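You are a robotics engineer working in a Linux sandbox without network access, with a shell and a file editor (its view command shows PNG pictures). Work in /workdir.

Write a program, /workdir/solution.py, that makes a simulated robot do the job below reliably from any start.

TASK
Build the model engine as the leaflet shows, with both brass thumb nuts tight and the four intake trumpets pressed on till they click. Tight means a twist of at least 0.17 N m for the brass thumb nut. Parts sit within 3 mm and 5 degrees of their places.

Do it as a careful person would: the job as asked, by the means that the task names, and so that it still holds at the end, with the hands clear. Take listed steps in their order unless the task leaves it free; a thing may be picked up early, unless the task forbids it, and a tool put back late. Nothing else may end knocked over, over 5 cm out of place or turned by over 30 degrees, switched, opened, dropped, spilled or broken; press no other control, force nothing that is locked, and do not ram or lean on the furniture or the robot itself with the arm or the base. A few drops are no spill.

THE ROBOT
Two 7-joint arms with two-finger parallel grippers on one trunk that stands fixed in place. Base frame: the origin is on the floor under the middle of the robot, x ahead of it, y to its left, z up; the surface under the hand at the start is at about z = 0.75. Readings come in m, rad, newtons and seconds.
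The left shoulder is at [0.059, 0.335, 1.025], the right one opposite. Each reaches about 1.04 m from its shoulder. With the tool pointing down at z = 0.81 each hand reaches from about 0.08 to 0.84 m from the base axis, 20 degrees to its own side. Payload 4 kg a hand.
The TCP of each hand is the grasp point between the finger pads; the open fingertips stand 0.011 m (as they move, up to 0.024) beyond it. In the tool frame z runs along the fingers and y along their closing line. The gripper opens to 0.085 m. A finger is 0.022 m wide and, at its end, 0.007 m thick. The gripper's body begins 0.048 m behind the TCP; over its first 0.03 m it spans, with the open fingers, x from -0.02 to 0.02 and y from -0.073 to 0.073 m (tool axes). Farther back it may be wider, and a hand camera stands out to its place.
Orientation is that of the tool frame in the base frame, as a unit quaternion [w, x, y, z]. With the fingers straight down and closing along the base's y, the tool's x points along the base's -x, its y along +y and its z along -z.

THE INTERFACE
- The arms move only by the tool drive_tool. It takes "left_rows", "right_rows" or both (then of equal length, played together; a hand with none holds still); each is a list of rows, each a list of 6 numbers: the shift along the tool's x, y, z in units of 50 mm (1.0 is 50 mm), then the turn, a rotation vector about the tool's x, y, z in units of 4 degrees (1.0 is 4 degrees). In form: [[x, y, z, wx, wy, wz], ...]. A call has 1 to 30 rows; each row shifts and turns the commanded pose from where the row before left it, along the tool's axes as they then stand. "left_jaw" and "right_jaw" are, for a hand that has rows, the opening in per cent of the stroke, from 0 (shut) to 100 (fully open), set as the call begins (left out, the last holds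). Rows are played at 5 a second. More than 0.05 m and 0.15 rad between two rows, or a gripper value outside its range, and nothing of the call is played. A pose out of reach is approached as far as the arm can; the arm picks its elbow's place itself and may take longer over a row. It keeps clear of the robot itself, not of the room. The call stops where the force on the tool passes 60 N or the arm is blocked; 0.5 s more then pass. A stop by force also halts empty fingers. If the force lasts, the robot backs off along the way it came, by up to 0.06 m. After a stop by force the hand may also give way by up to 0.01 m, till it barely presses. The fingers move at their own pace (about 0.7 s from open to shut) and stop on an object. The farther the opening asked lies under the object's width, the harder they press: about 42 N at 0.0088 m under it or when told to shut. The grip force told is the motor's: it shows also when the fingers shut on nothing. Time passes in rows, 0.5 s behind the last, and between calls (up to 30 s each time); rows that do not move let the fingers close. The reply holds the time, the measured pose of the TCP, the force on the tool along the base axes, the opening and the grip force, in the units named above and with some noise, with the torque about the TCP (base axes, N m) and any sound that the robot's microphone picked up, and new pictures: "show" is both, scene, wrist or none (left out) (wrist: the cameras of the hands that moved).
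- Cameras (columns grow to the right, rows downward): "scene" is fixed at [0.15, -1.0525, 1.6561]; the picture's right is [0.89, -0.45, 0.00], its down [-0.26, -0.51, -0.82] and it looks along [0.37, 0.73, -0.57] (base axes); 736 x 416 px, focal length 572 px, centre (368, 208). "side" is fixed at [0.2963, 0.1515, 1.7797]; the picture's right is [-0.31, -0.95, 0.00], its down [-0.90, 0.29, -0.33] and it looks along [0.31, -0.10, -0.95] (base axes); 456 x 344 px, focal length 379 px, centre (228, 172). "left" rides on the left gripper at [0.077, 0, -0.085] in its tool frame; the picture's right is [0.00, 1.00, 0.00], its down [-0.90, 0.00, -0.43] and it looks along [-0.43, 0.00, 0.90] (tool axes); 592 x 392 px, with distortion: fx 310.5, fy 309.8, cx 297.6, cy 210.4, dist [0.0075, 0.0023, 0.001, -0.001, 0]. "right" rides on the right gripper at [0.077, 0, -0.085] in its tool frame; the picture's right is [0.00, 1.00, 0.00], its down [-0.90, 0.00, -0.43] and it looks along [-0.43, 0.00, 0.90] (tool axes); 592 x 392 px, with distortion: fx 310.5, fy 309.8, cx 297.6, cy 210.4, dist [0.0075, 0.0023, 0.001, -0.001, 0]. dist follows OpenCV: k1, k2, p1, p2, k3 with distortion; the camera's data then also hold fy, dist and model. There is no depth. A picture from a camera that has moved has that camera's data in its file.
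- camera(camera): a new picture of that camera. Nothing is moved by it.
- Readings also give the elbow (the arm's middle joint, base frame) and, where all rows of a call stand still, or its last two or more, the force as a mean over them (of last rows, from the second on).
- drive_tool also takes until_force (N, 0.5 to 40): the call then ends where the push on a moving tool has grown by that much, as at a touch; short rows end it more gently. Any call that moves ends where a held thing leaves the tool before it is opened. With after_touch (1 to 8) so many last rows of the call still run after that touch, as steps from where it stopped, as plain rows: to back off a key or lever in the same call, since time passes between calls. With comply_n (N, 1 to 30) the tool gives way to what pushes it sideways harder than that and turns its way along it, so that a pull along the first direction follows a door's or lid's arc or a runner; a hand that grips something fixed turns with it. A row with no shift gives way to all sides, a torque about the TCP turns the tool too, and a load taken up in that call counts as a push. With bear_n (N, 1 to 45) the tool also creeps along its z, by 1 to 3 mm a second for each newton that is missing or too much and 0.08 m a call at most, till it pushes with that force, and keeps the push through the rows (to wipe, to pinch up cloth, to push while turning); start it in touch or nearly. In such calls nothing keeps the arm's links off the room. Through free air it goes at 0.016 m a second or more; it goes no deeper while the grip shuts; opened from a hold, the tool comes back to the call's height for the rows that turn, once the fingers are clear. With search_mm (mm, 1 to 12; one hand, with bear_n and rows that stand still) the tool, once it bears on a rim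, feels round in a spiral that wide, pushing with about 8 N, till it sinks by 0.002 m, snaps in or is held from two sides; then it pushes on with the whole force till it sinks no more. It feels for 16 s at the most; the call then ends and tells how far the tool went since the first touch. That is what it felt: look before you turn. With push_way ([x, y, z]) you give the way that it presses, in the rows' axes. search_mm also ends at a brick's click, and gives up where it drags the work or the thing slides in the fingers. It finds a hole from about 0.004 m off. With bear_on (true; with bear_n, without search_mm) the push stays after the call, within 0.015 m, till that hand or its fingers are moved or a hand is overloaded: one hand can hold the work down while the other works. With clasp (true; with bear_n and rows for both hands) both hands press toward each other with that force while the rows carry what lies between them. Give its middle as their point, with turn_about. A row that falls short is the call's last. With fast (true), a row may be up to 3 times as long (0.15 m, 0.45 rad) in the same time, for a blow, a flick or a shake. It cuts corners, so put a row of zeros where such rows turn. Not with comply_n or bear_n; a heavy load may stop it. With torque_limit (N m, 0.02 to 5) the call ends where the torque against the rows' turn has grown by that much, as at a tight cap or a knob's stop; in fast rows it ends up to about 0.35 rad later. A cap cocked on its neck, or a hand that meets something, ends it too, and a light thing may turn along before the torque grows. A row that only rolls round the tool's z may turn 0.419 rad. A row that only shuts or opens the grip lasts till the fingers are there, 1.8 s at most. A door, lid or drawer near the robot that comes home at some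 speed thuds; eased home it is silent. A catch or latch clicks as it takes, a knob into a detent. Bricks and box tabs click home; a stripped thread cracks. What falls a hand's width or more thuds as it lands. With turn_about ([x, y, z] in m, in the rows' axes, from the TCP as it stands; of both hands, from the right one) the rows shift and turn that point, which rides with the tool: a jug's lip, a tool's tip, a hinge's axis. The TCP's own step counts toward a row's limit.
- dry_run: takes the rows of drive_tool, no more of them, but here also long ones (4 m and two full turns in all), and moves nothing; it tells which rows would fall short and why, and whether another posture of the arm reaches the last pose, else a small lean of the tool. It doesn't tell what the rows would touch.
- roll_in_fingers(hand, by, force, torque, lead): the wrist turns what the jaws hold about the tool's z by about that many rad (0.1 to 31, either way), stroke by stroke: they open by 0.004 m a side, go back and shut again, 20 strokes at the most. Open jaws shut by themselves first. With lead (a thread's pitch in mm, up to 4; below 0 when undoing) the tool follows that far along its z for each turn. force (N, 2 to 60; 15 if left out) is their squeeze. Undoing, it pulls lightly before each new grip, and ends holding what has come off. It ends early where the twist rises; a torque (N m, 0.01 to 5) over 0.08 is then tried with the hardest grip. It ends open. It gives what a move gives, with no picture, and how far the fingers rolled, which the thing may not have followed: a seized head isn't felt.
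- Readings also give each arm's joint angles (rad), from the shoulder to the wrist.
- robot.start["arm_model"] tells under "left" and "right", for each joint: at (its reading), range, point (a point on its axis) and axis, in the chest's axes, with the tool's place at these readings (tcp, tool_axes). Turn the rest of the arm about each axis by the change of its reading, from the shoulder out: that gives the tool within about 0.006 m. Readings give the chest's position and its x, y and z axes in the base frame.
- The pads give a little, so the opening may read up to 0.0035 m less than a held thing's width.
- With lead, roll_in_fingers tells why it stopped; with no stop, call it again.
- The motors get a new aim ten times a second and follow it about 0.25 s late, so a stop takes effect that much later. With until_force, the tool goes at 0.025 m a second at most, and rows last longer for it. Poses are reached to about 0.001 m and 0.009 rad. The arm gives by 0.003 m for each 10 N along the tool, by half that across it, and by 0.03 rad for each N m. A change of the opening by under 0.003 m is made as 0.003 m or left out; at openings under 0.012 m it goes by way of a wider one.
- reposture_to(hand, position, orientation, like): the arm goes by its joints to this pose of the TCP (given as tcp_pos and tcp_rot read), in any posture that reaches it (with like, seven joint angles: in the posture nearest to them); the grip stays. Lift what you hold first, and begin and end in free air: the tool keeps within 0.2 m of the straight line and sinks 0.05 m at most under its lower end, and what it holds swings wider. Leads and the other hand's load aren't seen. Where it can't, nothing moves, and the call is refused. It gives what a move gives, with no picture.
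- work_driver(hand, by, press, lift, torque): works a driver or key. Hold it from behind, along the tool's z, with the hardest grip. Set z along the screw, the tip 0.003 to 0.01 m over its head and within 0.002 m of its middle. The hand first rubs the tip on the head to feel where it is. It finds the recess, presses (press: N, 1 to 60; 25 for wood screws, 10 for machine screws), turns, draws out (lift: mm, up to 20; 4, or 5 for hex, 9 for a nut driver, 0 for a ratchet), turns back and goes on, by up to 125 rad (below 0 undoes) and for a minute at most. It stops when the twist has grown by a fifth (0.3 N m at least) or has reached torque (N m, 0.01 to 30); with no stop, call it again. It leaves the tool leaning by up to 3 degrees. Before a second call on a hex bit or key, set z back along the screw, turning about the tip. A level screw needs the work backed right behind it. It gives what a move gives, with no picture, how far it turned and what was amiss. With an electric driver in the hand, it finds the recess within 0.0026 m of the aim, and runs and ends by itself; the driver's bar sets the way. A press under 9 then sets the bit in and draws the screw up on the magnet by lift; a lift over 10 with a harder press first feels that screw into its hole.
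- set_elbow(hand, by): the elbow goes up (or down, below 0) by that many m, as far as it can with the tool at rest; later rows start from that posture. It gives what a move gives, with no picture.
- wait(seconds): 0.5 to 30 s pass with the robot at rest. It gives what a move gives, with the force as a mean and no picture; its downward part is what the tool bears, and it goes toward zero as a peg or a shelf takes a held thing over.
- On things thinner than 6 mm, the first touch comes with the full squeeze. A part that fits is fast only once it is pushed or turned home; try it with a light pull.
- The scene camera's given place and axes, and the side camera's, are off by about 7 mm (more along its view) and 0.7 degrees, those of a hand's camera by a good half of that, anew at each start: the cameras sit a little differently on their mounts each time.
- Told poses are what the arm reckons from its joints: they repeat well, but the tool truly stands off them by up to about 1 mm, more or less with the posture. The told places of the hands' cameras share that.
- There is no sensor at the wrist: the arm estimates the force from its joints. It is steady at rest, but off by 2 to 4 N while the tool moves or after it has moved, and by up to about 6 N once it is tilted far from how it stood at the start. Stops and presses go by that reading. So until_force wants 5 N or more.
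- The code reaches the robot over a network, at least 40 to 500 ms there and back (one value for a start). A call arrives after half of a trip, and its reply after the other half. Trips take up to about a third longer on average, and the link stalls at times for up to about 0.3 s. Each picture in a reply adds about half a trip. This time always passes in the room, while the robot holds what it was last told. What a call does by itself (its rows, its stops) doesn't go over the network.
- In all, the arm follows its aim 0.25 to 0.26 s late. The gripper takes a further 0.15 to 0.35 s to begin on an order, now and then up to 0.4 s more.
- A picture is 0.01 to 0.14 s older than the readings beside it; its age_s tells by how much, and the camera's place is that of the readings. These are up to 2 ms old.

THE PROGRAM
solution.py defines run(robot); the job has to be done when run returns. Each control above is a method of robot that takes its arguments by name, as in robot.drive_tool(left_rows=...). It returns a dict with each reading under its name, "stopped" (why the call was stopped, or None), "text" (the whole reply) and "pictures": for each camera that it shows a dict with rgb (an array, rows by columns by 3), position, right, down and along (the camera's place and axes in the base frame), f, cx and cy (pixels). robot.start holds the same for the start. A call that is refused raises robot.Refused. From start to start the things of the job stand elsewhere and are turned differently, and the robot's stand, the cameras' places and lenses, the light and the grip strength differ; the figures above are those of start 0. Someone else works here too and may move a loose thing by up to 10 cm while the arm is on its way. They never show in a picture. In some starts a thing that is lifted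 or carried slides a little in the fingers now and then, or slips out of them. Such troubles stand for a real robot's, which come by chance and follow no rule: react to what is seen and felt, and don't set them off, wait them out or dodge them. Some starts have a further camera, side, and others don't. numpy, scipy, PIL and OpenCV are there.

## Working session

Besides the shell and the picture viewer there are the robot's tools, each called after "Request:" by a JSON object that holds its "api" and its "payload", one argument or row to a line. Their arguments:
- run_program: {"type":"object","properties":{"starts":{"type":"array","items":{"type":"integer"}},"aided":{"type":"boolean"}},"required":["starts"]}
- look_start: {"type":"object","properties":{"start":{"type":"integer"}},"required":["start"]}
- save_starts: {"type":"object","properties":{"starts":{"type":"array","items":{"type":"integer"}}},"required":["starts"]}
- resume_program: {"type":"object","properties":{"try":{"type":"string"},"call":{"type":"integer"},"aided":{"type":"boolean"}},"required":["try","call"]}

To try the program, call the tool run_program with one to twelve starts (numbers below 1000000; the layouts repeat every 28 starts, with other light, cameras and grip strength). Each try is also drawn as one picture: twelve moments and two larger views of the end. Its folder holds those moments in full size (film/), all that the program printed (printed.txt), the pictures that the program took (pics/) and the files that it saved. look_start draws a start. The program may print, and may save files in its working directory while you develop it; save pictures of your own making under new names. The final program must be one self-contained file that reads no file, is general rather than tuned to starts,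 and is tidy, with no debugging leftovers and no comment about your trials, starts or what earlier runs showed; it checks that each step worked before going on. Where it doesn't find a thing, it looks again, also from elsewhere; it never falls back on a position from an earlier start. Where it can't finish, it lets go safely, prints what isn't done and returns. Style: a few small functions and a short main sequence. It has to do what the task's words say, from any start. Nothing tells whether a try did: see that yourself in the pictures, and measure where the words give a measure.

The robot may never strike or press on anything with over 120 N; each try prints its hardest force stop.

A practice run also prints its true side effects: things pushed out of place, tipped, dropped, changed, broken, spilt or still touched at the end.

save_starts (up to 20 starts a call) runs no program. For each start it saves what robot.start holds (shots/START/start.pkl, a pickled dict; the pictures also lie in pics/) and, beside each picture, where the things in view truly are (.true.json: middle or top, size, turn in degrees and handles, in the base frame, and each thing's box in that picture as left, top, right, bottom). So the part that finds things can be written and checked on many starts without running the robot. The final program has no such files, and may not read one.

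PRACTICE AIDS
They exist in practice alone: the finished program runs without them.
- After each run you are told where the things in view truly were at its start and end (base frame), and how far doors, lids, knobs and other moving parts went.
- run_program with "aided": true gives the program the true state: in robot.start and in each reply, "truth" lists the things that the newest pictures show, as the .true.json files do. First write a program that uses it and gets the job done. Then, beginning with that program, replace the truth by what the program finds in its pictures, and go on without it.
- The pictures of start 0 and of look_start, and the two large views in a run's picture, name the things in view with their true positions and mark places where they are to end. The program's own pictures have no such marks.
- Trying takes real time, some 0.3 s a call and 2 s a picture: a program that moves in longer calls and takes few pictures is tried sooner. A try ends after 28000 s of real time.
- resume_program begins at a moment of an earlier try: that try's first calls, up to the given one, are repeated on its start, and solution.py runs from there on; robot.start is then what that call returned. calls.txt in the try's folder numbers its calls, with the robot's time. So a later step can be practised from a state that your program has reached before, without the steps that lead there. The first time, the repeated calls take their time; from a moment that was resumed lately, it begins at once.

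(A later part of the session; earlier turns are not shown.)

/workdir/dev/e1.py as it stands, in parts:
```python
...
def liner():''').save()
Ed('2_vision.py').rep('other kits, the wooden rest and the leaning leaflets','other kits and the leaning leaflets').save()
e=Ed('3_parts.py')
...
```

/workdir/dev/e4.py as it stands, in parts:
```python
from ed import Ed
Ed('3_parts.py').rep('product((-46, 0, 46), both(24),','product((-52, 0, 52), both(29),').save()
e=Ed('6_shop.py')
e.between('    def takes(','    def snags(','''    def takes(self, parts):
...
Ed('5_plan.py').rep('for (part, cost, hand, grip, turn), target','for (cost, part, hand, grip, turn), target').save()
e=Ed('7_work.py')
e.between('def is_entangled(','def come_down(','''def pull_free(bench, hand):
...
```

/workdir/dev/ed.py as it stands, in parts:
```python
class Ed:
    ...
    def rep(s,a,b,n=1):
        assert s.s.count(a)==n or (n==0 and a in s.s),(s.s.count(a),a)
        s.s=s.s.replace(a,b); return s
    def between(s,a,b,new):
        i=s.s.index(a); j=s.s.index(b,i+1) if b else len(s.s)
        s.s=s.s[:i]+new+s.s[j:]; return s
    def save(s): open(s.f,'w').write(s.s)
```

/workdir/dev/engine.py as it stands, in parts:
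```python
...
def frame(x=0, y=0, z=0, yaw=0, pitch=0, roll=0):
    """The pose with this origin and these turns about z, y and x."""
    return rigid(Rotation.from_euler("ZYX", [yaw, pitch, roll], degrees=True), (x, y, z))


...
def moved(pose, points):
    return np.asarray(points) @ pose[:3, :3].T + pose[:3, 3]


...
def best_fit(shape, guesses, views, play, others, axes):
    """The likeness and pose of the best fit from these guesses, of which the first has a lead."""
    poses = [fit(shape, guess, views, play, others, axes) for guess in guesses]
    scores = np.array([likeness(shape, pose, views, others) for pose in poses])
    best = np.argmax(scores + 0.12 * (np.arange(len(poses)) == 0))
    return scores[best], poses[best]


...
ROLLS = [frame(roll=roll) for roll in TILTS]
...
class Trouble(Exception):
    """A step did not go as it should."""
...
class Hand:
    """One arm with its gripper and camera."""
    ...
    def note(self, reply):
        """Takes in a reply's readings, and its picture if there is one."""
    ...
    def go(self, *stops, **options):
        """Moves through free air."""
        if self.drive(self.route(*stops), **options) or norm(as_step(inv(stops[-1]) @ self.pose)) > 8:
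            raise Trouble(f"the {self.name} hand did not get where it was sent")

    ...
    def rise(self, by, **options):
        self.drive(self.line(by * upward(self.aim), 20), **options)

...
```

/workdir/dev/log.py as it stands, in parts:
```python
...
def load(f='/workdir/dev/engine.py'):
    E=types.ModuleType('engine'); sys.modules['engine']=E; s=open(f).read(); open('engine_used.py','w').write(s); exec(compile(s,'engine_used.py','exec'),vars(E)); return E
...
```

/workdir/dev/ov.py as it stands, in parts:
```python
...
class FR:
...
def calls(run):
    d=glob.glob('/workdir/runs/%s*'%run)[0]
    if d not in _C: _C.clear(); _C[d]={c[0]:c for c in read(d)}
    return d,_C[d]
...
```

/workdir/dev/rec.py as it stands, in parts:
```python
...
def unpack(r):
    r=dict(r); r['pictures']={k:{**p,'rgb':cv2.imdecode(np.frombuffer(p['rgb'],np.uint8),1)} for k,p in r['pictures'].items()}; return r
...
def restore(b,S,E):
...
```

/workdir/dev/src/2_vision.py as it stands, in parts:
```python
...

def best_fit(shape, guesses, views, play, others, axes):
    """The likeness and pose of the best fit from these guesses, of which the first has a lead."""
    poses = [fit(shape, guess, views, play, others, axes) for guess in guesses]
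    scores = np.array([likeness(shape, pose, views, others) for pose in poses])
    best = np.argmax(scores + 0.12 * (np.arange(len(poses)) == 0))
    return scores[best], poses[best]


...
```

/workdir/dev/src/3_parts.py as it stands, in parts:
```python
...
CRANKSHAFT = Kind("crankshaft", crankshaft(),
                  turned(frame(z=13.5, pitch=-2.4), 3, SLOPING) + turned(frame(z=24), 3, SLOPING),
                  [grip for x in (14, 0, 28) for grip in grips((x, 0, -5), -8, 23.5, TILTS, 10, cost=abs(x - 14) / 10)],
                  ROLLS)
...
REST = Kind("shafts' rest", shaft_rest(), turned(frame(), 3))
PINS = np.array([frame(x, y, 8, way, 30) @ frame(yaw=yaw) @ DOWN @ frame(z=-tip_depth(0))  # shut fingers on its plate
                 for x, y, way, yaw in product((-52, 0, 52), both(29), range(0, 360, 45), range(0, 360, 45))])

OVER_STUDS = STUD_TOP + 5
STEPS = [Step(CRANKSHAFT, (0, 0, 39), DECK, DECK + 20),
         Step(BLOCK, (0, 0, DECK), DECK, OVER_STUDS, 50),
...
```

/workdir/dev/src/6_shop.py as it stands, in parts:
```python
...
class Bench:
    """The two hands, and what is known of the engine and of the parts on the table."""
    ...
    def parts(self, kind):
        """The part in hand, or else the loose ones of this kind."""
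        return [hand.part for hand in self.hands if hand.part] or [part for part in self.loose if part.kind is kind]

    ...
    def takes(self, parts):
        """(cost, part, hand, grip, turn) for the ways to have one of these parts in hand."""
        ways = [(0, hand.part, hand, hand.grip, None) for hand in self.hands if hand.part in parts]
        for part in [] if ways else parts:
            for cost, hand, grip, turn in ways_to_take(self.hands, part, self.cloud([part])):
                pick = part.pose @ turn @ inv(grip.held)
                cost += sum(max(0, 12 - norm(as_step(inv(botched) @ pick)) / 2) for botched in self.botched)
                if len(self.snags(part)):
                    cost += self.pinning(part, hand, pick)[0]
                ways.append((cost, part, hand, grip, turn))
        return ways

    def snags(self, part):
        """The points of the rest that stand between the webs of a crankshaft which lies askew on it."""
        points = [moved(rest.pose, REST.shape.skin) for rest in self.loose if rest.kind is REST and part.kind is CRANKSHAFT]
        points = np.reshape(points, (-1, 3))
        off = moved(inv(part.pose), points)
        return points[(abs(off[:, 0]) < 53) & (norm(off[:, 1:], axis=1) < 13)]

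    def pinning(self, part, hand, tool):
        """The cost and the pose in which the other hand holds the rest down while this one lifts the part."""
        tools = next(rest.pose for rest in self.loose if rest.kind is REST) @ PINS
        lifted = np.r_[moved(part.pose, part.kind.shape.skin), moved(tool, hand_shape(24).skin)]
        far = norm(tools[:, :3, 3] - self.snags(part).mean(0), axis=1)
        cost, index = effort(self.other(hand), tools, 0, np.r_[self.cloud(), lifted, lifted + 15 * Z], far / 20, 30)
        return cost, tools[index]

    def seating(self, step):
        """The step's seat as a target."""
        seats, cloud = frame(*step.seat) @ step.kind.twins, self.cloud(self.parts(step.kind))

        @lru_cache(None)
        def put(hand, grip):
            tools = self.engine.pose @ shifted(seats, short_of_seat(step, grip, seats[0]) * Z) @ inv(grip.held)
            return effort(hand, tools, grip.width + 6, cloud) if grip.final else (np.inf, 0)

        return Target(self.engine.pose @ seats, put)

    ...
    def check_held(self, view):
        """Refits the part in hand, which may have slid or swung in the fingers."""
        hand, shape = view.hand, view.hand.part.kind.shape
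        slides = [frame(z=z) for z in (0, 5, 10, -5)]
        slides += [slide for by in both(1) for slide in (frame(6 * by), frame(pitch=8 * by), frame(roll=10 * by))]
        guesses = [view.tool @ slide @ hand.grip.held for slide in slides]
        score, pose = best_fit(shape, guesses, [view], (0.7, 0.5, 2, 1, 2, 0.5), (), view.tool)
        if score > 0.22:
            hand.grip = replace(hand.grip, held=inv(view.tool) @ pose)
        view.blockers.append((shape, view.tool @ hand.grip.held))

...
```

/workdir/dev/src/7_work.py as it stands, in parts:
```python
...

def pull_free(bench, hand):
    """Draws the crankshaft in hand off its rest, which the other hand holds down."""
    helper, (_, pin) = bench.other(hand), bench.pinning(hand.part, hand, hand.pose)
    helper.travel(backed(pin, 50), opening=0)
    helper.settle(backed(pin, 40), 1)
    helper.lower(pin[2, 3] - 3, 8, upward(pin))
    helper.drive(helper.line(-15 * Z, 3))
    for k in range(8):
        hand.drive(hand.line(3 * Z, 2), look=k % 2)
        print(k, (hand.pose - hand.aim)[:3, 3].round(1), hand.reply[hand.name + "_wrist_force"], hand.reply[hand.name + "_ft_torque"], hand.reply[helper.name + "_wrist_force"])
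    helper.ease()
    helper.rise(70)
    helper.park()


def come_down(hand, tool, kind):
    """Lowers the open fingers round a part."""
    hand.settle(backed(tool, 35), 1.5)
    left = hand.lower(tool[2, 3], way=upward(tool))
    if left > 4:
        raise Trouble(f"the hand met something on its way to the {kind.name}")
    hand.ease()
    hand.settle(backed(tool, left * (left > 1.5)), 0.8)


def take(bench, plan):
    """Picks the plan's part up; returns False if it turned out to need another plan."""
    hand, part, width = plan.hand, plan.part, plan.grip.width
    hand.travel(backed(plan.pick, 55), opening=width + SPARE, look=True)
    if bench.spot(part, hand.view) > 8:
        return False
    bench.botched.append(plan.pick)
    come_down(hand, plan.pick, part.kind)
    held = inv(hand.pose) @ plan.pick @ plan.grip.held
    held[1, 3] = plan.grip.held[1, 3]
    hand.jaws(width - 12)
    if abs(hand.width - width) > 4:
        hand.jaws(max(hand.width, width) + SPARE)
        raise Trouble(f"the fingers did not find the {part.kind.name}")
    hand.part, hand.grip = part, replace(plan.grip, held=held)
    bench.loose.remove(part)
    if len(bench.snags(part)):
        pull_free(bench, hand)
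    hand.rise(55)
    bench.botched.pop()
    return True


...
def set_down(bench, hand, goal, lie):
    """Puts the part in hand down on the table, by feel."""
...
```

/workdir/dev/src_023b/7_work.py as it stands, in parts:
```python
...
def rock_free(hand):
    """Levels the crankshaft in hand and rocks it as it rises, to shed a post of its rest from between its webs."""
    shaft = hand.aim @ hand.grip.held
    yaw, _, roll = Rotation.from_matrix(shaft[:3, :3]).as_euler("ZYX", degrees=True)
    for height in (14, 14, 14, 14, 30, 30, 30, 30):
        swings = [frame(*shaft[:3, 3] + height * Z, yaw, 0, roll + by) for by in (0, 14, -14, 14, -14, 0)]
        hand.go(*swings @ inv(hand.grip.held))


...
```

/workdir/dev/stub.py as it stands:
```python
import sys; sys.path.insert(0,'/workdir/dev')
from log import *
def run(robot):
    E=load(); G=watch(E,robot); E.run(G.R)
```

```bash
cd /workdir/dev; cp -r src src_029; python - <<'EOF'
from ed import Ed
e=Ed('3_parts.py')
e.between('PINS = np.array(','\nOVER_STUDS','').save()
e=Ed('6_shop.py')
e.rep('''                if len(self.snags(part)):
                    cost += self.pinning(part, hand, pick)[0]
''','')
e.between('    def snags(self, part):','    def seating(','''    def snag(self, part):
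        """The shafts' rest, if the part is a crankshaft that lies askew with a post of it between its webs."""
        for rest in self.loose:
            if rest.kind is REST and part.kind is CRANKSHAFT:
                off = moved(inv(part.pose) @ rest.pose, REST.shape.skin)
                if ((abs(off[:, 0]) < 53) & (norm(off[:, 1:], axis=1) < 13)).any():
                    return rest

''').save()
e=Ed('7_work.py')
e.between('def pull_free(','def come_down(','''def rock_free(bench, hand, rest):
    """Levels the crankshaft in hand and rocks it as it rises, to shed its rest. Puts both back if they stick."""
    shaft, hung = hand.aim @ hand.grip.held, inv(hand.aim) @ rest.pose
    yaw, _, roll = Rotation.from_matrix(shaft[:3, :3]).as_euler("ZYX", degrees=True)
    for height in (14, 14, 14, 14, 30, 30, 30, 30):
        swings = [frame(*shaft[:3, 3] + height * Z, yaw, 0, roll + by) for by in (0, 14, -14, 14, -14, 0)]
        hand.go(*swings @ inv(hand.grip.held))
    hand.rise(25, look=True)
    bench.check_held(hand.view)
    standing, hanging = (best_fit(REST.shape, [pose], [hand.view], (3,) * 6, (), None)[0]
                         for pose in (rest.pose, hand.view.tool @ hung))
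    if hanging > standing + 0.15:
        set_down(bench, hand, hand.part.pose, hand.part.lie)
        raise Trouble("the crankshaft is jammed on its rest")


''')
e.rep('''    if len(bench.snags(part)):
        pull_free(bench, hand)
''','''    if bench.snag(part):
        rock_free(bench, hand, bench.snag(part))
''').save()
EOF
python build.py; cat > t_hang.py <<'EOF'
from ov import *
for run,n0,ns in (('028_start50',14,(24,)),('029_start50',25,(42,)),('027_start50',14,(32,))):
    d,C=calls(run)
    for n in ns:
        r=unpack(C[n][3]); b=Bench(FR(r)); restore(b,pickle.load(open('/workdir/runs/024_start50/state_8.pkl','rb')),E)
        for h in b.hands: h.view=None; h.note(r)
        h=[h for h in b.hands if h.view][0]; v=h.view
        k=[k for k in sorted(C) if C[k][1]=='drive_tool' and 0<C[k][2].get(h.name+'_jaw',0)<20][-1]
        h2=Hand(FR(unpack(C[k][3])),h.name); grip=h2.pose@h.skew
        c=b.parts(CRANKSHAFT)[0]; rest=b.snag(c); v.blockers.append((c.kind.shape,v.tool@inv(grip)@c.pose))
        print(run,n,k,[round(best_fit(REST.shape,[p],[v],(3,)*6,(),None)[0],2) for p in (rest.pose,v.tool@inv(grip)@rest.pose)])
EOF
python t_hang.py; sed -i 's/b.is_entangled(\([a-z]*\))/bool(b.snag(\1))/' t_plan5.py; cat t_plan5.py; cat sv.py
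```

```text
028_start50 24 14 [np.float64(0.11), np.float64(0.47)]
029_start50 42 28 [np.float64(0.16), np.float64(0.18)]
027_start50 32 15 [np.float64(0.03), np.float64(0.28)]
from sv import *
R=pickle.load(open('cache/rests.pkl','rb')); Hand.park=lambda h:None
tilt=lambda T:np.degrees(np.arccos(min(1,-T[2,2])))
for i in [int(a) for a in sys.argv[1:]] or range(31):
    if i in (14,18): continue
    b=Bench(FR0()); restore(b,pickle.load(open('cache/sv%d.pkl'%i,'rb')),E); b.loose.append(Part(REST,REST.lies[0],R[i])); o=[]; t=time.time()
    for s in STEPS[:8]:
        w=s.kind.name.split()[-1][:3]+':'
        try:
            for k in range(5):
                p=b.choose(s); w+=('' if p.part.kind is s.kind else '!'+p.part.kind.name[:3])+'%s%.0f'%(p.hand.name[0],p.cost)+('(%.0f,%.0f)'%(tilt(p.pick),tilt(p.place)) if p.cost>10 else '')
                if p.part.kind in(CRANKSHAFT,CAMSHAFT): w+='x%.0f'%(inv(p.grip.held)[:3,3]+tip_depth(p.grip.width)*inv(p.grip.held)[:3,2])[0]+'E'*int(is_entangled(b,p.part))
                if not p.lie: break
                w+='>'; p.part.pose,p.part.lie=p.goal,p.lie
            b.loose.remove(p.part)
        except Trouble as e: w+='NONE'
        b.count_done(s); o+=[w]*(s.kind is not LINER or len(w)>7)
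    print(i,' '.join(o),'%.0fs'%(time.time()-t),flush=True)
"""cached surveys: for i,name,b,V,T,shapes in cached(sel)"""
from t_lin import *
from t_plan3 import FR as FR0
import json
def layout_truth(k):
    T={}
    for f in glob.glob('/workdir/shots/%d/pics/*.true.json'%k):
        D=json.load(open(f)); D=D if isinstance(D,list) else D.get('things',D)
        for t in D: T[t['name'],tuple(np.round(t['centre'],3))]=t
    return list(T.values())
NEW=[('022_start30',8),('022_start31',8),('022_start37',9),('022_start39',9),('023_start33',8),('023_start34',0),('023_start35',9),('023_start36',8),('023_start41',8),('023_start45',0),('023_start50',8),('023_start51',9)]
def raw(i):
    if i<19: return next(surveys([i]))[1:]
    a,n=NEW[i-19]; n=n or int(open('/workdir/runs/%s/log.txt'%a).readline().split()[0]); B,V,_=sweep_at(a,n); return '%s@%d'%(a,n),V,layout_truth(int(a.split('start')[1])%28)
def cached(sel=None):
    for i in sel or range(19+len(NEW)):
        name,V,T=raw(i); b=Bench(FR0()); f='/workdir/dev/cache/sv%d.pkl'%i
        for v in V: v.hand=b.hands[v.hand.name=='right']; vars(v).pop('tint',None)
        if i in (14,18):
            for s in STEPS[:1 if i==14 else 3]: b.count_done(s)
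        if not os.path.exists(f):
            b.calibrate(V); b.locate(V); pickle.dump(state(b,E),open(f,'wb'))
        restore(b,pickle.load(open(f,'rb')),E)
        yield i,name,b,V,T,[(p.kind.shape,p.pose) for p in [b.engine]+b.loose if p.kind not in (CAMSHAFT,TRUMPET,LINER,NUT)]
```

```bash
cd /workdir/dev; python - <<'EOF'
from ed import Ed
e=Ed('7_work.py')
e.rep('''    shaft, hung = hand.aim @ hand.grip.held, inv(hand.aim) @ rest.pose
''','''    shaft = hand.aim @ hand.grip.held
''')
e.rep('''    standing, hanging = (best_fit(REST.shape, [pose], [hand.view], (3,) * 6, (), None)[0]
                         for pose in (rest.pose, hand.view.tool @ hung))
''','''    hung = hand.view.tool @ hand.grip.held @ ROLLS @ inv(shaft) @ rest.pose
    standing, hanging = (best_fit(REST.shape, poses, [hand.view], (3,) * 6)[0] for poses in ([rest.pose], hung))
''').save()
Ed('2_vision.py').rep('def best_fit(shape, guesses, views, play, others, axes):','def best_fit(shape, guesses, views, play, others=(), axes=None):').save()
Ed('6_shop.py').rep('(0.7, 0.5, 2, 1, 2, 0.5), (), view.tool)','(0.7, 0.5, 2, 1, 2, 0.5), axes=view.tool)').save()
EOF
python build.py; sed -i 's/int(is_entangled(b,p.part))/bool(b.snag(p.part))/' t_plan5.py; (python t_plan5.py $(seq 0 15) > /tmp/a.txt 2>&1 &  python t_plan5.py $(seq 16 30) > /tmp/b.txt 2>&1; wait); cat /tmp/a.txt /tmp/b.txt
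```

```text
0 cra:r9x0 blo:r3 hea:r4 cam:r5x-0 3s
1 cra:l9x0 blo:l3 hea:l5 cam:r7x0 3s
2 cra:r10x0 blo:!camr23(23,20)x0>r3 hea:r6 cam:r4x0 8s
3 cra:r9x0 blo:l3 hea:r5 cam:l4x0 4s
4 cra:l11(30,0)x0 blo:!caml21(10,0)x0>l3 hea:l6 cam:l4x0 4s
5 cra:l13(22,10)x0 blo:l6 hea:r5 cam:l4x0 3s
6 cra:r9x0 blo:!camr35(0,0)x40>r3 hea:r5 cam:r4x0 5s
7 cra:l13(20,0)x28 blo:l3 hea:r5 cam:l4x0 2s
8 cra:r12(10,0)x0 blo:r3 lin:l12(20,20) hea:r5 cam:r4x0 3s
9 cra:r12(10,10)x0 blo:l3 hea:r5 cam:r4x0 3s
10 cra:l9x0 blo:!camr22(10,10)x0>l2 hea:r5 cam:r4x0 6s
11 cra:r8x14E blo:!caml20(0,0)x0>l3 hea:r5 cam:l4x0 8s
12 cra:l9x0 blo:l2 hea:r5 cam:r4x0 2s
13 cra:l9x0 blo:l3 hea:l5 cam:l6x0 3s
15 cra:l13(22,10)x0 blo:l6 hea:r5 cam:l4x0 3s
16 cra:r8x14E blo:!caml20(0,0)x0>l3 hea:r5 cam:l4x0 8s
17 cra:l9x0 blo:l3 hea:r5 cam:r5x0 3s
19 cra:l13(22,10)x0 blo:l6 hea:r5 cam:l4x0 3s
20 cra:r8x14E blo:!caml20(1,0)x0>l3 hea:r5 cam:l4x0 8s
21 cra:l9x0 blo:!caml24(9,10)x-0>l2 hea:r6 cam:l4x-0 4s
22 cra:l9x0 blo:!caml27(20,20)x0>l3 hea:r7 cam:l4x0 7s
23 cra:r9x0 blo:r5 hea:r6 cam:r5x0 2s
24 cra:l9x0 blo:l3 hea:r4 cam:r4x0 3s
25 cra:l9x0 blo:l3 hea:r6 cam:l5x-0 4s
26 cra:l9x0 blo:l2 hea:r5 cam:l4x0 2s
27 cra:r10x0 blo:!camr25(20,20)x0>r3 hea:r6 cam:r4x0 8s
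28 cra:l11(30,0)x0 blo:!caml21(10,0)x0>l3 hea:l6 cam:l4x0 4s
29 cra:r10x28E blo:r3 hea:r4 cam:l5x0 2s
30 cra:l13(20,0)x28 blo:l3 hea:r5 cam:l4x0 2s
```

```bash
cd /workdir; cp dev/stub.py solution.py; cd dev; cat t_mock.py | head -20
```

```text
"""mock robot: runs secure() for nut and trumpet without physics"""
from ov import *
from scipy.spatial.transform import Rotation as Ro
b,v=bench_at('022_start30',176)
class M:
    Refused=KeyError
    def __init__(s,r): s.start=r; s.r=dict(r,pictures={}); s.T={h.name:h.pose@inv(h.skew) for h in b.hands}
    def out(s,**k):
        for n,T in s.T.items():
            s.r[n+'_tcp_pos']=T[:3,3]/1000; s.r[n+'_tcp_rot']=np.roll(Ro.from_matrix(T[:3,:3]).as_quat(),1)
        return {**s.r,'stopped':None,'text':'',**k}
    def drive_tool(s,**k):
        for n in s.T:
            for row in k.get(n+'_rows',[]): s.T[n]=s.T[n]@E.nudge(np.array(row)*[50,50,50,4,4,4])
            if n+'_jaw' in k: s.r[n+'_gripper_width']=k[n+'_jaw']*.000853
            if n+'_rows' in k: print(n,len(k[n+'_rows']),s.T[n][:3,3].round(1),{a:c for a,c in k.items() if 'rows' not in a})
        return s.out()
    def roll_in_fingers(s,**k): print('roll',k); return s.out(stopped='it turns too hard, or the strokes slip, at about 0.24 N m')
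m=M(b.robot.start); b.robot=m
for h in b.hands: h.robot=m; h.part=None; h.aim=h.pose
```

Request:
{"api": "run_program", "payload": {
  "starts": [48,28,29,32,38,40,42,43]
}}

```text
start 48: the program ran to its end; ended at 720 s after 284 calls; force stops 0; side effects: none; picture: runs/030_start48/film.png
truly, at the start (base frame, m): engine crankcase middle [0.51, -0.142, 0.82], turned 4.0 degrees; crankshaft middle [0.71, -0.082, 0.775], turned -90.0 degrees; cylinder block middle [0.47, 0.115, 0.77], turned 122.0 degrees; cylinder liner middle [0.64, 0.118, 0.764], turned -49.0 degrees; cylinder liner middle [0.741, 0.132, 0.764], turned 5.0 degrees; cylinder liner middle [0.651, 0.048, 0.764], turned -106.0 degrees; cylinder liner middle [0.652, -0.202, 0.764], turned -13.0 degrees; cylinder head middle [0.46, -0.298, 0.767], turned -162.0 degrees; camshaft middle [0.642, -0.116, 0.756], turned 88.0 degrees; cam cover middle [0.761, 0.218, 0.762], turned 12.0 degrees; brass thumb nut middle [0.688, -0.336, 0.757], turned 83.0 degrees; brass thumb nut middle [0.694, -0.256, 0.757], turned -35.0 degrees; intake trumpet middle [0.749, -0.253, 0.76], turned 160.0 degrees; intake trumpet middle [0.851, -0.338, 0.76], turned -100.0 degrees; intake trumpet middle [0.712, -0.423, 0.76], turned 129.0 degrees; intake trumpet middle [0.599, -0.304, 0.76], turned 98.0 degrees
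truly, at the end (base frame, m): engine crankcase middle [0.506, -0.143, 0.82], turned 4.0 degrees; crankshaft middle [0.507, -0.143, 0.789], turned 4.0 degrees; cylinder block middle [0.507, -0.143, 0.814], turned 4.0 degrees; cylinder liner middle [0.493, -0.143, 0.82], turned -66.0 degrees; cylinder liner middle [0.548, -0.14, 0.82], turned -4.0 degrees; cylinder liner middle [0.52, -0.142, 0.82], turned -26.0 degrees; cylinder liner middle [0.465, -0.145, 0.82], turned 17.0 degrees; cylinder head middle [0.506, -0.154, 0.851], turned 4.0 degrees; camshaft middle [0.626, -0.12, 0.756], turned 93.0 degrees; cam cover middle [0.761, 0.218, 0.762], turned 12.0 degrees; brass thumb nut middle [0.688, -0.336, 0.757], turned 83.0 degrees; brass thumb nut middle [0.694, -0.256, 0.757], turned -35.0 degrees; intake trumpet middle [0.749, -0.253, 0.76], turned 160.0 degrees; intake trumpet middle [0.851, -0.338, 0.76], turned -100.0 degrees; intake trumpet middle [0.712, -0.423, 0.76], turned 129.0 degrees; intake trumpet middle [0.599, -0.304, 0.76], turned 98.0 degrees

start 28: the program ran to its end; ended at 1119 s after 427 calls; force stops 0; side effects: none; picture: runs/030_start28/film.png
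truly, at the start (base frame, m): engine crankcase middle [0.608, -0.101, 0.82], turned -86.0 degrees; crankshaft middle [0.742, -0.08, 0.775], turned -87.0 degrees; cylinder block middle [0.449, 0.158, 0.77], turned -156.0 degrees; cylinder liner middle [0.835, 0.235, 0.764], turned 45.0 degrees; cylinder liner middle [0.816, 0.185, 0.764], turned 139.0 degrees; cylinder liner middle [0.605, 0.067, 0.764], turned -81.0 degrees; cylinder liner middle [0.509, -0.11, 0.764], turned -155.0 degrees; cylinder head middle [0.604, -0.304, 0.767], turned -95.0 degrees; camshaft middle [0.755, -0.395, 0.757], turned -49.0 degrees; cam cover middle [0.716, 0.133, 0.762], turned -84.0 degrees; brass thumb nut middle [0.726, -0.219, 0.757], turned -43.0 degrees; brass thumb nut middle [0.45, -0.213, 0.757], turned 15.0 degrees; intake trumpet middle [0.48, 0.012, 0.76], turned -62.0 degrees; intake trumpet middle [0.726, -0.303, 0.76], turned 102.0 degrees; intake trumpet middle [0.673, -0.247, 0.76], turned 165.0 degrees; intake trumpet middle [0.796, -0.32, 0.76], turned 82.0 degrees
truly, at the end (base frame, m): engine crankcase middle [0.608, -0.101, 0.82], turned -86.0 degrees; crankshaft middle [0.607, -0.101, 0.789], turned -86.0 degrees; cylinder block middle [0.608, -0.101, 0.814], turned 93.0 degrees; cylinder liner middle [0.609, -0.115, 0.82], turned -27.0 degrees; cylinder liner middle [0.61, -0.143, 0.82], turned 63.0 degrees; cylinder liner middle [0.607, -0.087, 0.82], turned -88.0 degrees; cylinder liner middle [0.605, -0.059, 0.82], turned -177.0 degrees; cylinder head middle [0.597, -0.102, 0.85], turned -86.0 degrees; camshaft middle [0.607, -0.101, 0.864], turned 94.0 degrees; cam cover middle [0.608, -0.101, 0.866], turned -87.0 degrees; brass thumb nut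 middle [0.602, -0.17, 0.885], turned -48.0 degrees; brass thumb nut middle [0.614, -0.033, 0.885], turned -8.0 degrees; intake trumpet middle [0.576, -0.061, 0.875], turned -54.0 degrees; intake trumpet middle [0.579, -0.117, 0.875], turned -149.0 degrees; intake trumpet middle [0.578, -0.089, 0.875], turned -146.0 degrees; intake trumpet middle [0.581, -0.145, 0.875], turned -132.0 degrees

start 29: the program ran to its end; ended at 1186 s after 443 calls; force stops 0; side effects: none; picture: runs/030_start29/film.png
truly, at the start (base frame, m): engine crankcase middle [0.595, 0.12, 0.82], turned -90.0 degrees; crankshaft middle [0.746, 0.11, 0.775], turned -82.0 degrees; cylinder block middle [0.554, 0.391, 0.77], turned 159.0 degrees; cylinder liner middle [0.769, 0.399, 0.764], turned 56.0 degrees; cylinder liner middle [0.738, 0.246, 0.764], turned -88.0 degrees; cylinder liner middle [0.599, 0.299, 0.764], turned -89.0 degrees; cylinder liner middle [0.422, 0.084, 0.764], turned 61.0 degrees; cylinder head middle [0.514, -0.098, 0.767], turned -89.0 degrees; camshaft middle [0.481, 0.194, 0.757], turned 151.0 degrees; cam cover middle [0.686, 0.324, 0.762], turned -95.0 degrees; brass thumb nut middle [0.673, -0.005, 0.757], turned 169.0 degrees; brass thumb nut middle [0.719, -0.05, 0.757], turned -6.0 degrees; intake trumpet middle [0.711, -0.137, 0.76], turned -84.0 degrees; intake trumpet middle [0.816, -0.164, 0.76], turned 159.0 degrees; intake trumpet middle [0.584, -0.037, 0.76], turned 5.0 degrees; intake trumpet middle [0.74, -0.192, 0.76], turned 90.0 degrees
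truly, at the end (base frame, m): engine crankcase middle [0.595, 0.12, 0.82], turned -90.0 degrees; crankshaft middle [0.595, 0.119, 0.789], turned -90.0 degrees; cylinder block middle [0.595, 0.12, 0.814], turned 90.0 degrees; cylinder liner middle [0.596, 0.106, 0.82], turned 93.0 degrees; cylinder liner middle [0.595, 0.078, 0.82], turned -100.0 degrees; cylinder liner middle [0.595, 0.134, 0.82], turned -148.0 degrees; cylinder liner middle [0.595, 0.162, 0.82], turned 59.0 degrees; cylinder head middle [0.585, 0.12, 0.85], turned -90.0 degrees; camshaft middle [0.595, 0.12, 0.864], turned 90.0 degrees; cam cover middle [0.595, 0.12, 0.866], turned -90.0 degrees; brass thumb nut middle [0.605, 0.188, 0.885], turned 138.0 degrees; brass thumb nut middle [0.585, 0.052, 0.885], turned -21.0 degrees; intake trumpet middle [0.567, 0.162, 0.875], turned -29.0 degrees; intake trumpet middle [0.566, 0.078, 0.875], turned -148.0 degrees; intake trumpet middle [0.567, 0.134, 0.875], turned 48.0 degrees; intake trumpet middle [0.566, 0.106, 0.875], turned -128.0 degrees

start 32: the program ran to its end; ended at 1232 s after 463 calls; force stops 0; side effects: none; picture: runs/030_start32/film.png
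truly, at the start (base frame, m): engine crankcase middle [0.595, 0.02, 0.82], turned -90.0 degrees; crankshaft middle [0.747, 0.014, 0.775], turned -88.0 degrees; cylinder block middle [0.476, 0.217, 0.77], turned -149.0 degrees; cylinder liner middle [0.543, 0.353, 0.764], turned -98.0 degrees; cylinder liner middle [0.484, -0.003, 0.764], turned -175.0 degrees; cylinder liner middle [0.784, 0.369, 0.764], turned 103.0 degrees; cylinder liner middle [0.762, 0.155, 0.764], turned 2.0 degrees; cylinder head middle [0.48, -0.226, 0.767], turned 176.0 degrees; camshaft middle [0.714, -0.109, 0.757], turned -179.0 degrees; cam cover middle [0.706, 0.23, 0.762], turned -84.0 degrees; brass thumb nut middle [0.814, -0.307, 0.757], turned 58.0 degrees; brass thumb nut middle [0.715, -0.213, 0.757], turned 47.0 degrees; intake trumpet middle [0.585, -0.132, 0.76], turned 132.0 degrees; intake trumpet middle [0.425, 0.023, 0.76], turned 39.0 degrees; intake trumpet middle [0.701, -0.312, 0.76], turned -100.0 degrees; intake trumpet middle [0.65, -0.157, 0.76], turned -3.0 degrees
truly, at the end (base frame, m): engine crankcase middle [0.595, 0.02, 0.82], turned -90.0 degrees; crankshaft middle [0.595, 0.019, 0.789], turned -90.0 degrees; cylinder block middle [0.595, 0.02, 0.814], turned -90.0 degrees; cylinder liner middle [0.595, 0.034, 0.82], turned 152.0 degrees; cylinder liner middle [0.595, 0.006, 0.82], turned 119.0 degrees; cylinder liner middle [0.595, -0.022, 0.82], turned -62.0 degrees; cylinder head middle [0.585, 0.02, 0.85], turned -90.0 degrees; camshaft middle [0.595, 0.021, 0.864], turned -90.0 degrees; cam cover middle [0.595, 0.02, 0.866], turned -90.0 degrees; brass thumb nut middle [0.585, -0.048, 0.885], turned -28.0 degrees; brass thumb nut middle [0.605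, 0.088, 0.885], turned 74.0 degrees; intake trumpet middle [0.566, -0.022, 0.875], turned -135.0 degrees; intake trumpet middle [0.566, 0.034, 0.875], turned 30.0 degrees; intake trumpet middle [0.566, 0.006, 0.875], turned -180.0 degrees; intake trumpet middle [0.566, 0.062, 0.875], turned 31.0 degrees; racing seat middle [0.52, 0.48, 0.766], turned -90.0 degrees

start 38: the program ran to its end; ended at 1178 s after 430 calls; force stops 0; side effects: none; picture: runs/030_start38/film.png
truly, at the start (base frame, m): engine crankcase middle [0.614, 0.029, 0.82], turned -88.0 degrees; crankshaft middle [0.737, 0.019, 0.775], turned -90.0 degrees; cylinder block middle [0.595, 0.256, 0.77], turned -95.0 degrees; cylinder liner middle [0.656, 0.266, 0.764], turned -104.0 degrees; cylinder liner middle [0.485, 0.068, 0.764], turned -70.0 degrees; cylinder liner middle [0.681, -0.125, 0.764], turned 109.0 degrees; cylinder liner middle [0.387, 0.225, 0.764], turned -60.0 degrees; cylinder head middle [0.488, -0.223, 0.767], turned -5.0 degrees; camshaft middle [0.777, -0.235, 0.757], turned -11.0 degrees; cam cover middle [0.725, 0.224, 0.762], turned -83.0 degrees; brass thumb nut middle [0.442, -0.056, 0.757], turned 40.0 degrees; brass thumb nut middle [0.636, -0.3, 0.757], turned -116.0 degrees; intake trumpet middle [0.627, -0.201, 0.76], turned 123.0 degrees; intake trumpet middle [0.598, -0.138, 0.76], turned -112.0 degrees; intake trumpet middle [0.709, -0.179, 0.76], turned 8.0 degrees; intake trumpet middle [0.715, -0.293, 0.76], turned -62.0 degrees
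truly, at the end (base frame, m): engine crankcase middle [0.614, 0.029, 0.82], turned -88.0 degrees; crankshaft middle [0.615, 0.029, 0.789], turned -88.0 degrees; cylinder block middle [0.615, 0.029, 0.814], turned -88.0 degrees; cylinder liner middle [0.615, 0.015, 0.82], turned -148.0 degrees; cylinder liner middle [0.614, 0.043, 0.82], turned -66.0 degrees; cylinder liner middle [0.616, -0.013, 0.82], turned 84.0 degrees; cylinder liner middle [0.613, 0.071, 0.82], turned -88.0 degrees; cylinder head middle [0.604, 0.029, 0.85], turned -88.0 degrees; camshaft middle [0.614, 0.03, 0.864], turned 92.0 degrees; cam cover middle [0.614, 0.029, 0.866], turned -88.0 degrees; brass thumb nut middle [0.622, 0.098, 0.885], turned 36.0 degrees; brass thumb nut middle [0.606, -0.039, 0.885], turned -142.0 degrees; intake trumpet middle [0.586, 0.015, 0.875], turned -131.0 degrees; intake trumpet middle [0.585, 0.043, 0.875], turned -14.0 degrees; intake trumpet middle [0.585, 0.071, 0.875], turned 33.0 degrees; intake trumpet middle [0.587, -0.013, 0.875], turned 45.0 degrees

start 40: the program ran to its end; ended at 1048 s after 415 calls; force stops 0; side effects: none; picture: runs/030_start40/film.png
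truly, at the start (base frame, m): engine crankcase middle [0.595, 0.02, 0.82], turned -90.0 degrees; crankshaft middle [0.744, 0.009, 0.775], turned -86.0 degrees; cylinder block middle [0.615, 0.261, 0.77], turned 59.0 degrees; cylinder liner middle [0.396, 0.093, 0.764], turned -34.0 degrees; cylinder liner middle [0.788, 0.339, 0.764], turned 32.0 degrees; cylinder liner middle [0.507, 0.023, 0.764], turned 103.0 degrees; cylinder liner middle [0.412, 0.283, 0.764], turned 167.0 degrees; cylinder head middle [0.469, -0.246, 0.767], turned -88.0 degrees; camshaft middle [0.684, -0.078, 0.757], turned -77.0 degrees; cam cover middle [0.722, 0.256, 0.762], turned -96.0 degrees; brass thumb nut middle [0.624, -0.118, 0.757], turned 106.0 degrees; brass thumb nut middle [0.748, -0.132, 0.757], turned 38.0 degrees; intake trumpet middle [0.483, -0.037, 0.76], turned -171.0 degrees; intake trumpet middle [0.521, -0.119, 0.76], turned -83.0 degrees; intake trumpet middle [0.668, -0.199, 0.76], turned -80.0 degrees; intake trumpet middle [0.631, -0.277, 0.76], turned -80.0 degrees
truly, at the end (base frame, m): engine crankcase middle [0.595, 0.02, 0.82], turned -90.0 degrees; crankshaft middle [0.595, 0.02, 0.789], turned -90.0 degrees; cylinder block middle [0.595, 0.02, 0.814], turned 90.0 degrees; cylinder liner middle [0.595, 0.034, 0.82], turned -53.0 degrees; cylinder liner middle [0.595, -0.022, 0.82], turned -14.0 degrees; cylinder liner middle [0.595, 0.006, 0.82], turned 102.0 degrees; cylinder head middle [0.584, 0.02, 0.85], turned -90.0 degrees; camshaft middle [0.595, 0.021, 0.864], turned -90.0 degrees; cam cover middle [0.595, 0.02, 0.866], turned -90.0 degrees; brass thumb nut middle [0.605, 0.088, 0.885], turned 132.0 degrees; brass thumb nut middle [0.585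, -0.048, 0.885], turned 28.0 degrees; intake trumpet middle [0.566, 0.062, 0.875], turned -148.0 degrees; intake trumpet middle [0.566, 0.006, 0.875], turned -16.0 degrees; intake trumpet middle [0.566, 0.034, 0.875], turned 150.0 degrees; intake trumpet middle [0.566, -0.022, 0.875], turned -164.0 degrees; racing seat middle [0.52, 0.48, 0.766], turned -90.0 degrees

start 42: the program ran to its end; ended at 1605 s after 542 calls; force stops 0; side effects: none; picture: runs/030_start42/film.png
truly, at the start (base frame, m): engine crankcase middle [0.595, 0.02, 0.82], turned -90.0 degrees; crankshaft middle [0.735, 0.037, 0.775], turned -89.0 degrees; cylinder block middle [0.415, 0.093, 0.77], turned 81.0 degrees; cylinder liner middle [0.778, 0.279, 0.764], turned 148.0 degrees; cylinder liner middle [0.619, -0.124, 0.764], turned -21.0 degrees; cylinder liner middle [0.623, 0.323, 0.764], turned 68.0 degrees; cylinder liner middle [0.575, 0.184, 0.764], turned 18.0 degrees; cylinder head middle [0.464, -0.193, 0.767], turned 148.0 degrees; camshaft middle [0.576, 0.273, 0.757], turned -81.0 degrees; cam cover middle [0.694, 0.24, 0.762], turned -94.0 degrees; brass thumb nut middle [0.835, -0.25, 0.757], turned 48.0 degrees; brass thumb nut middle [0.485, 0.055, 0.757], turned -38.0 degrees; intake trumpet middle [0.502, -0.048, 0.76], turned 37.0 degrees; intake trumpet middle [0.697, -0.175, 0.76], turned -116.0 degrees; intake trumpet middle [0.495, -0.29, 0.76], turned -102.0 degrees; intake trumpet middle [0.607, -0.29, 0.76], turned -9.0 degrees
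truly, at the end (base frame, m): engine crankcase middle [0.594, 0.02, 0.82], turned -90.0 degrees; crankshaft middle [0.594, 0.02, 0.789], turned -90.0 degrees; cylinder block middle [0.594, 0.02, 0.814], turned 90.0 degrees; cylinder liner middle [0.594, -0.022, 0.82], turned 101.0 degrees; cylinder liner middle [0.594, 0.034, 0.82], turned 33.0 degrees; cylinder liner middle [0.594, 0.062, 0.82], turned -11.0 degrees; cylinder head middle [0.583, 0.02, 0.85], turned -90.0 degrees; camshaft middle [0.594, 0.021, 0.864], turned -90.0 degrees; cam cover middle [0.594, 0.02, 0.866], turned -90.0 degrees; brass thumb nut middle [0.584, -0.048, 0.885], turned 136.0 degrees; brass thumb nut middle [0.605, 0.088, 0.885], turned 19.0 degrees; intake trumpet middle [0.076, 0.156, 0.056], turned 30.0 degrees; intake trumpet middle [0.565, 0.034, 0.875], turned -15.0 degrees; intake trumpet middle [0.565, 0.062, 0.875], turned -179.0 degrees; intake trumpet middle [0.565, 0.006, 0.875], turned 28.0 degrees; racing seat middle [0.52, 0.48, 0.766], turned -90.0 degrees

start 43: the program ran to its end; ended at 470 s after 135 calls; force stops 0; side effects: none; picture: runs/030_start43/film.png
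truly, at the start (base frame, m): engine crankcase middle [0.492, 0.024, 0.82], turned 1.0 degrees; crankshaft middle [0.702, -0.015, 0.775], turned -101.0 degrees; cylinder block middle [0.42, 0.245, 0.77], turned 44.0 degrees; cylinder liner middle [0.818, 0.303, 0.764], turned -115.0 degrees; cylinder liner middle [0.541, 0.188, 0.764], turned -100.0 degrees; cylinder liner middle [0.547, -0.079, 0.764], turned -164.0 degrees; cylinder liner middle [0.658, 0.126, 0.764], turned 5.0 degrees; cylinder head middle [0.631, -0.201, 0.767], turned -37.0 degrees; camshaft middle [0.651, 0.204, 0.757], turned 74.0 degrees; cam cover middle [0.72, 0.23, 0.762], turned -90.0 degrees; brass thumb nut middle [0.757, -0.235, 0.757], turned 146.0 degrees; brass thumb nut middle [0.412, -0.069, 0.757], turned 29.0 degrees; intake trumpet middle [0.579, 0.127, 0.76], turned -100.0 degrees; intake trumpet middle [0.506, -0.154, 0.76], turned 99.0 degrees; intake trumpet middle [0.415, -0.214, 0.76], turned 100.0 degrees; intake trumpet middle [0.449, -0.318, 0.76], turned 48.0 degrees
truly, at the end (base frame, m): engine crankcase middle [0.492, 0.024, 0.82], turned 1.0 degrees; crankshaft middle [0.488, 0.024, 0.799], turned 1.0 degrees; cylinder block middle [0.42, 0.245, 0.77], turned 44.0 degrees; cylinder liner middle [0.818, 0.303, 0.764], turned -115.0 degrees; cylinder liner middle [0.541, 0.188, 0.764], turned -100.0 degrees; cylinder liner middle [0.547, -0.079, 0.764], turned -164.0 degrees; cylinder liner middle [0.658, 0.126, 0.764], turned 5.0 degrees; cylinder head middle [0.631, -0.201, 0.767], turned -37.0 degrees; camshaft middle [0.651, 0.204, 0.757], turned 74.0 degrees; cam cover middle [0.72, 0.23, 0.762], turned -90.0 degrees; brass thumb nut middle [0.757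, -0.235, 0.757], turned 146.0 degrees; brass thumb nut middle [0.412, -0.069, 0.757], turned 29.0 degrees; intake trumpet middle [0.579, 0.127, 0.76], turned -100.0 degrees; intake trumpet middle [0.506, -0.154, 0.76], turned 99.0 degrees; intake trumpet middle [0.415, -0.214, 0.76], turned 100.0 degrees; intake trumpet middle [0.449, -0.318, 0.76], turned 48.0 degrees
```

```bash
cd /workdir; for s in 28 29 32 38 40 42; do echo == $s; grep "PRINT\|!!\|NOT SEATED\|LOCATE" runs/030_start$s/log.txt | cut -c1-170; done; echo; cut -c1-170 runs/030_start43/log.txt | head -70
```

```text
== 28
   8   14 LOCATE 31s engine [608.1 -100.9 -86.4] {'block': 1, 'cover': 1, ' head': 1, 'shaft': 2, 'b nut': 2, 'umpet': 4, 'liner': 4, ' rest': 1}
 134  259    !! take the fingers did not find the camshaft [] [56.4]
 134  259 PRINT Trouble: the fingers did not find the camshaft
 143  276 LOCATE 25s engine [608.1 -100.5 -86.4] {'cover': 1, 'b nut': 2, 'umpet': 4, 'shaft': 1, ' rest': 1}
 200  396   NOT SEATED 1.9 thumb nut 74/75/75 [-0.0 -0.4 6.6 0.1 -0.2 -0.0]
 229  611   NOT SEATED 1.7 thumb nut 69/69/69 [-0.3 -0.5 6.1 0.1 -0.2 -0.0]
 427 1119 PRINT The engine is built.
== 29
   8   16 LOCATE 31s engine [593.4 119.7 -90.0] {'block': 1, 'cover': 1, ' head': 1, 'shaft': 2, 'b nut': 2, 'umpet': 4, 'liner': 4, ' rest': 1}
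 129  247    !! take the cylinder head slipped out of the fingers [] [29.9]
 129  247 PRINT Trouble: the cylinder head slipped out of the fingers
 138  266 LOCATE 27s engine [593.7 119.7 -90.0] {'cover': 1, ' head': 1, 'b nut': 2, 'shaft': 1, 'umpet': 4, ' rest': 1}
 218  421   NOT SEATED 1.8 thumb nut 74/74/74 [0.1 0.6 6.3 -0.2 0.3 -0.0]
 243  646   NOT SEATED 2.5 thumb nut 70/71/71 [0.4 -0.7 8.9 0.3 0.4 0.0]
 443 1186 PRINT The engine is built.
== 32
   8   13 LOCATE 33s engine [596.1 19.1 -89.9] {'block': 1, 'cover': 1, ' head': 1, 'shaft': 2, 'umpet': 4, 'b nut': 2, 'liner': 4, ' rest': 1}
 140  267    !! take the camshaft slipped out of the fingers [] [45.4]
 140  267 PRINT Trouble: the camshaft slipped out of the fingers
 149  287 LOCATE 27s engine [596.2 19.2 -89.9] {'cover': 1, 'b nut': 2, 'umpet': 4, 'shaft': 1, ' rest': 1}
 214  433   NOT SEATED 1.6 thumb nut 72/72/72 [0.2 0.8 5.6 -0.2 0.1 -0.0]
 230  643    !! take the thumb nut slipped out of the fingers [] [4.0]
 230  643 PRINT Trouble: the thumb nut slipped out of the fingers
 239  665 LOCATE 30s engine [596.1 19.2 -90.0] {'umpet': 4, 'b nut': 1, ' rest': 1}
 270  741   NOT SEATED 1.7 thumb nut 69/68/68 [0.1 -0.4 5.9 0.2 0.2 -0.0]
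 463 1232 PRINT The engine is built.
== 38
   8   15 LOCATE 33s engine [613.3 28.7 -88.3] {'block': 1, 'cover': 1, ' head': 1, 'shaft': 2, 'b nut': 2, 'umpet': 4, 'liner': 4, ' rest': 1}
 185  363   NOT SEATED 1.9 thumb nut 62/64/64 [0.3 0.4 6.8 -0.1 0.6 0.0]
 211  594   NOT SEATED 1.9 thumb nut 67/67/67 [0.3 0.2 6.6 -0.1 0.2 0.0]
 430 1178 PRINT The engine is built.
== 40
   8   15 LOCATE 34s engine [595.0 19.5 -90.0] {'block': 1, 'cover': 1, ' head': 1, 'shaft': 2, 'b nut': 2, 'umpet': 4, 'liner': 4, ' rest': 1}
 212  369   NOT SEATED 1.9 thumb nut 73/74/73 [0.2 0.2 6.7 -0.1 0.3 0.0]
 238  591   NOT SEATED 1.8 thumb nut 72/72/72 [-0.0 0.1 6.4 -0.1 -0.2 -0.0]
 415 1047 PRINT The engine is built.
== 42
   8   14 LOCATE 33s engine [595.7 19.7 -90.0] {'block': 1, 'cover': 1, ' head': 1, 'shaft': 2, 'b nut': 2, 'umpet': 4, 'liner': 4, ' rest': 1}
 180  318   NOT SEATED 1.7 thumb nut 78/78/78 [0.1 -0.4 5.9 0.1 0.2 0.0]
 197  528    !! take the fingers did not find the thumb nut [] [0.0]
 197  528 PRINT Trouble: the fingers did not find the thumb nut
 206  549 LOCATE 25s engine [595.3 19.8 -90.0] {'umpet': 4, 'b nut': 1, ' rest': 1}
 241  628   NOT SEATED 1.7 thumb nut 67/67/68 [0.2 0.6 6.0 -0.1 0.1 -0.0]
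 261  850 PRINT Trouble: the intake trumpet slipped out of the fingers
 269  865 LOCATE 34s engine [595.2 20.0 -90.0] {'umpet': 4, ' rest': 1}
 418 1132 PRINT Trouble: the intake trumpet slipped out of the fingers
 426 1146 LOCATE 35s engine [594.8 19.8 -90.1] {' rest': 1}
 434 1189 LOCATE 70s engine [594.8 19.9 -90.0] {' rest': 1}
 442 1233 LOCATE 86s engine [594.6 20.0 -90.0] {' rest': 1}
 442 1233 PRINT Trouble: the intake trumpet is nowhere in sight
 458 1288 LOCATE 62s engine [595.0 19.9 -90.0] {' rest': 1}
 466 1332 LOCATE 94s engine [594.8 20.0 -89.9] {' rest': 1}
 466 1332 PRINT Trouble: the intake trumpet is nowhere in sight
 482 1387 LOCATE 71s engine [595.0 20.0 -90.0] {' rest': 1}
 490 1430 LOCATE 103s engine [594.6 20.0 -90.0] {' rest': 1}
 490 1430 PRINT Trouble: the intake trumpet is nowhere in sight
 514 1499 LOCATE 98s engine [594.7 20.0 -90.0] {' rest': 1}
 514 1499 PRINT Trouble: the intake trumpet is nowhere in sight
 538 1568 LOCATE 97s engine [594.7 20.0 -90.0] {' rest': 1}
 538 1568 PRINT Trouble: the intake trumpet is nowhere in sight
 542 1605 PRINT Not done: intake trumpet

   9   23 LOCATE 32s engine [492.1 23.8 0.6] {'block': 1, 'cover': 1, ' head': 1, 'shaft': 2, 'b nut': 2, 'umpet': 4, 'liner': 4, ' rest': 1}
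  11   56 PLAN crankshaft r cost 9 from [702.6 -14.9 24.0] tilt 20 -> seat tilt 0 0.6s J56 [19.9 77.7]
  12   61   spot 35/35/18/18/37/37/16/16 m 37 [-0.3 -0.7 0.4 -0.0 -0.0 0.1]
  17   69   took w 23.5
  18   73    TEXT: stopped in row 20 (right hand): the held thing left the tool; the commanded pose is now the measured one | heard: thud
  18   73 PRINT Trouble: the crankshaft slipped out of the fingers
  26   88 LOCATE 30s engine [491.7 23.7 0.6] {'block': 1, 'cover': 1, ' head': 1, 'shaft': 2, 'b nut': 2, 'umpet': 4, 'liner': 4, ' rest': 1}
  28  124   eng 75 [0.5 0.4 -0.0 -0.0]
  28  124   NOT SEATED inf crankshaft 13/15/20 [0.4 0.9 1.3 0.0 0.2 0.3]
  30  129 PLAN crankshaft l cost 9 from [604.9 381.9 8.8] tilt 10 -> seat tilt 0 0.1s J56 [4.5 71.6]
  31  133   spot 4/4/6/6/2/2/3/3 m 28 [75.1 -1.1 13.4 2.0 0.1 173.2]
  32  133 PLAN crankshaft l cost 8 from [679.7 381.8 24.0] tilt 0 -> seat tilt 0 0.1s J56 [13.0 53.6]
  33  137    !! spot the crankshaft is not where it was [4.2 4.2 14.5 14.5] [27.9]
  33  137    !! take the crankshaft is not where it was [4.2 4.2 14.5 14.5] [27.9]
  33  137 PRINT Trouble: the crankshaft is not where it was
  50  172 LOCATE 52s engine [492.0 23.7 0.6] {'block': 1, 'cover': 1, ' head': 1, 'shaft': 2, 'b nut': 2, 'umpet': 4, 'liner': 4, ' rest': 1}
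  52  205 PLAN crankshaft l cost 10 from [606.9 381.2 9.5] tilt 2 -> seat tilt 0 0.1s J56 [26.9 71.5]
  53  212   spot 11/11/3/3/10/10/10/10 m 36 [72.9 2.9 12.4 2.5 0.2 171.4]
  54  212 PLAN crankshaft l cost 8 from [679.3 385.8 24.0] tilt 0 -> seat tilt 0 0.1s J56 [10.3 54.1]
  55  216    !! spot the crankshaft is not where it was [13.1 13.1 8.8 8.8] [33.2]
  55  216    !! take the crankshaft is not where it was [13.1 13.1 8.8 8.8] [33.2]
  55  216 PRINT Trouble: the crankshaft is not where it was
  72  252 LOCATE 51s engine [492.1 23.7 0.6] {'block': 1, 'cover': 1, ' head': 1, 'shaft': 2, 'b nut': 2, 'umpet': 4, 'liner': 4, ' rest': 1}
  74  286 PLAN crankshaft l cost 9 from [607.0 382.0 9.8] tilt 1 -> seat tilt 0 0.2s J56 [28.8 72.0]
  75  292    !! spot the crankshaft is not where it was [0.1 0.1 11.4 11.4] [36.8]
  75  292    !! take the crankshaft is not where it was [0.1 0.1 11.4 11.4] [36.8]
  75  292 PRINT Trouble: the crankshaft is not where it was
 100  342 LOCATE 72s engine [492.1 23.5 0.6] {'cover': 1, 'block': 1, ' head': 1, 'shaft': 2, 'b nut': 2, 'umpet': 4, 'liner': 4, ' rest': 1}
 102  375 PLAN crankshaft l cost 8 from [580.9 476.0 11.4] tilt 4 -> seat tilt 0 0.3s J56 [28.2 70.8]
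 103  378    !! spot the crankshaft is not where it was [6.2 6.2 7.5 7.5] [24.8]
 103  378    !! take the crankshaft is not where it was [6.2 6.2 7.5 7.5] [24.8]
 103  378 PRINT Trouble: the crankshaft is not where it was
 128  423 LOCATE 73s engine [492.1 23.5 0.5] {'cover': 1, 'block': 1, ' head': 1, 'shaft': 2, 'b nut': 2, 'umpet': 4, 'liner': 4, ' rest': 1}
 130  456 PLAN crankshaft l cost 9 from [796.1 94.0 14.4] tilt 20 -> seat tilt 0 0.3s J56 [28.4 71.1]
 131  460    !! spot the crankshaft is not where it was [2.0 2.0 9.4 9.4] [31.4]
 131  460    !! take the crankshaft is not where it was [2.0 2.0 9.4 9.4] [31.4]
 131  460 PRINT Trouble: the crankshaft is not where it was
 135  470 PRINT Not done: crankshaft, cylinder block, cylinder liner, cylinder liner, cylinder liner, cylinder liner, cylinder head, camshaft, cam cover, thumb nut, thumb
```

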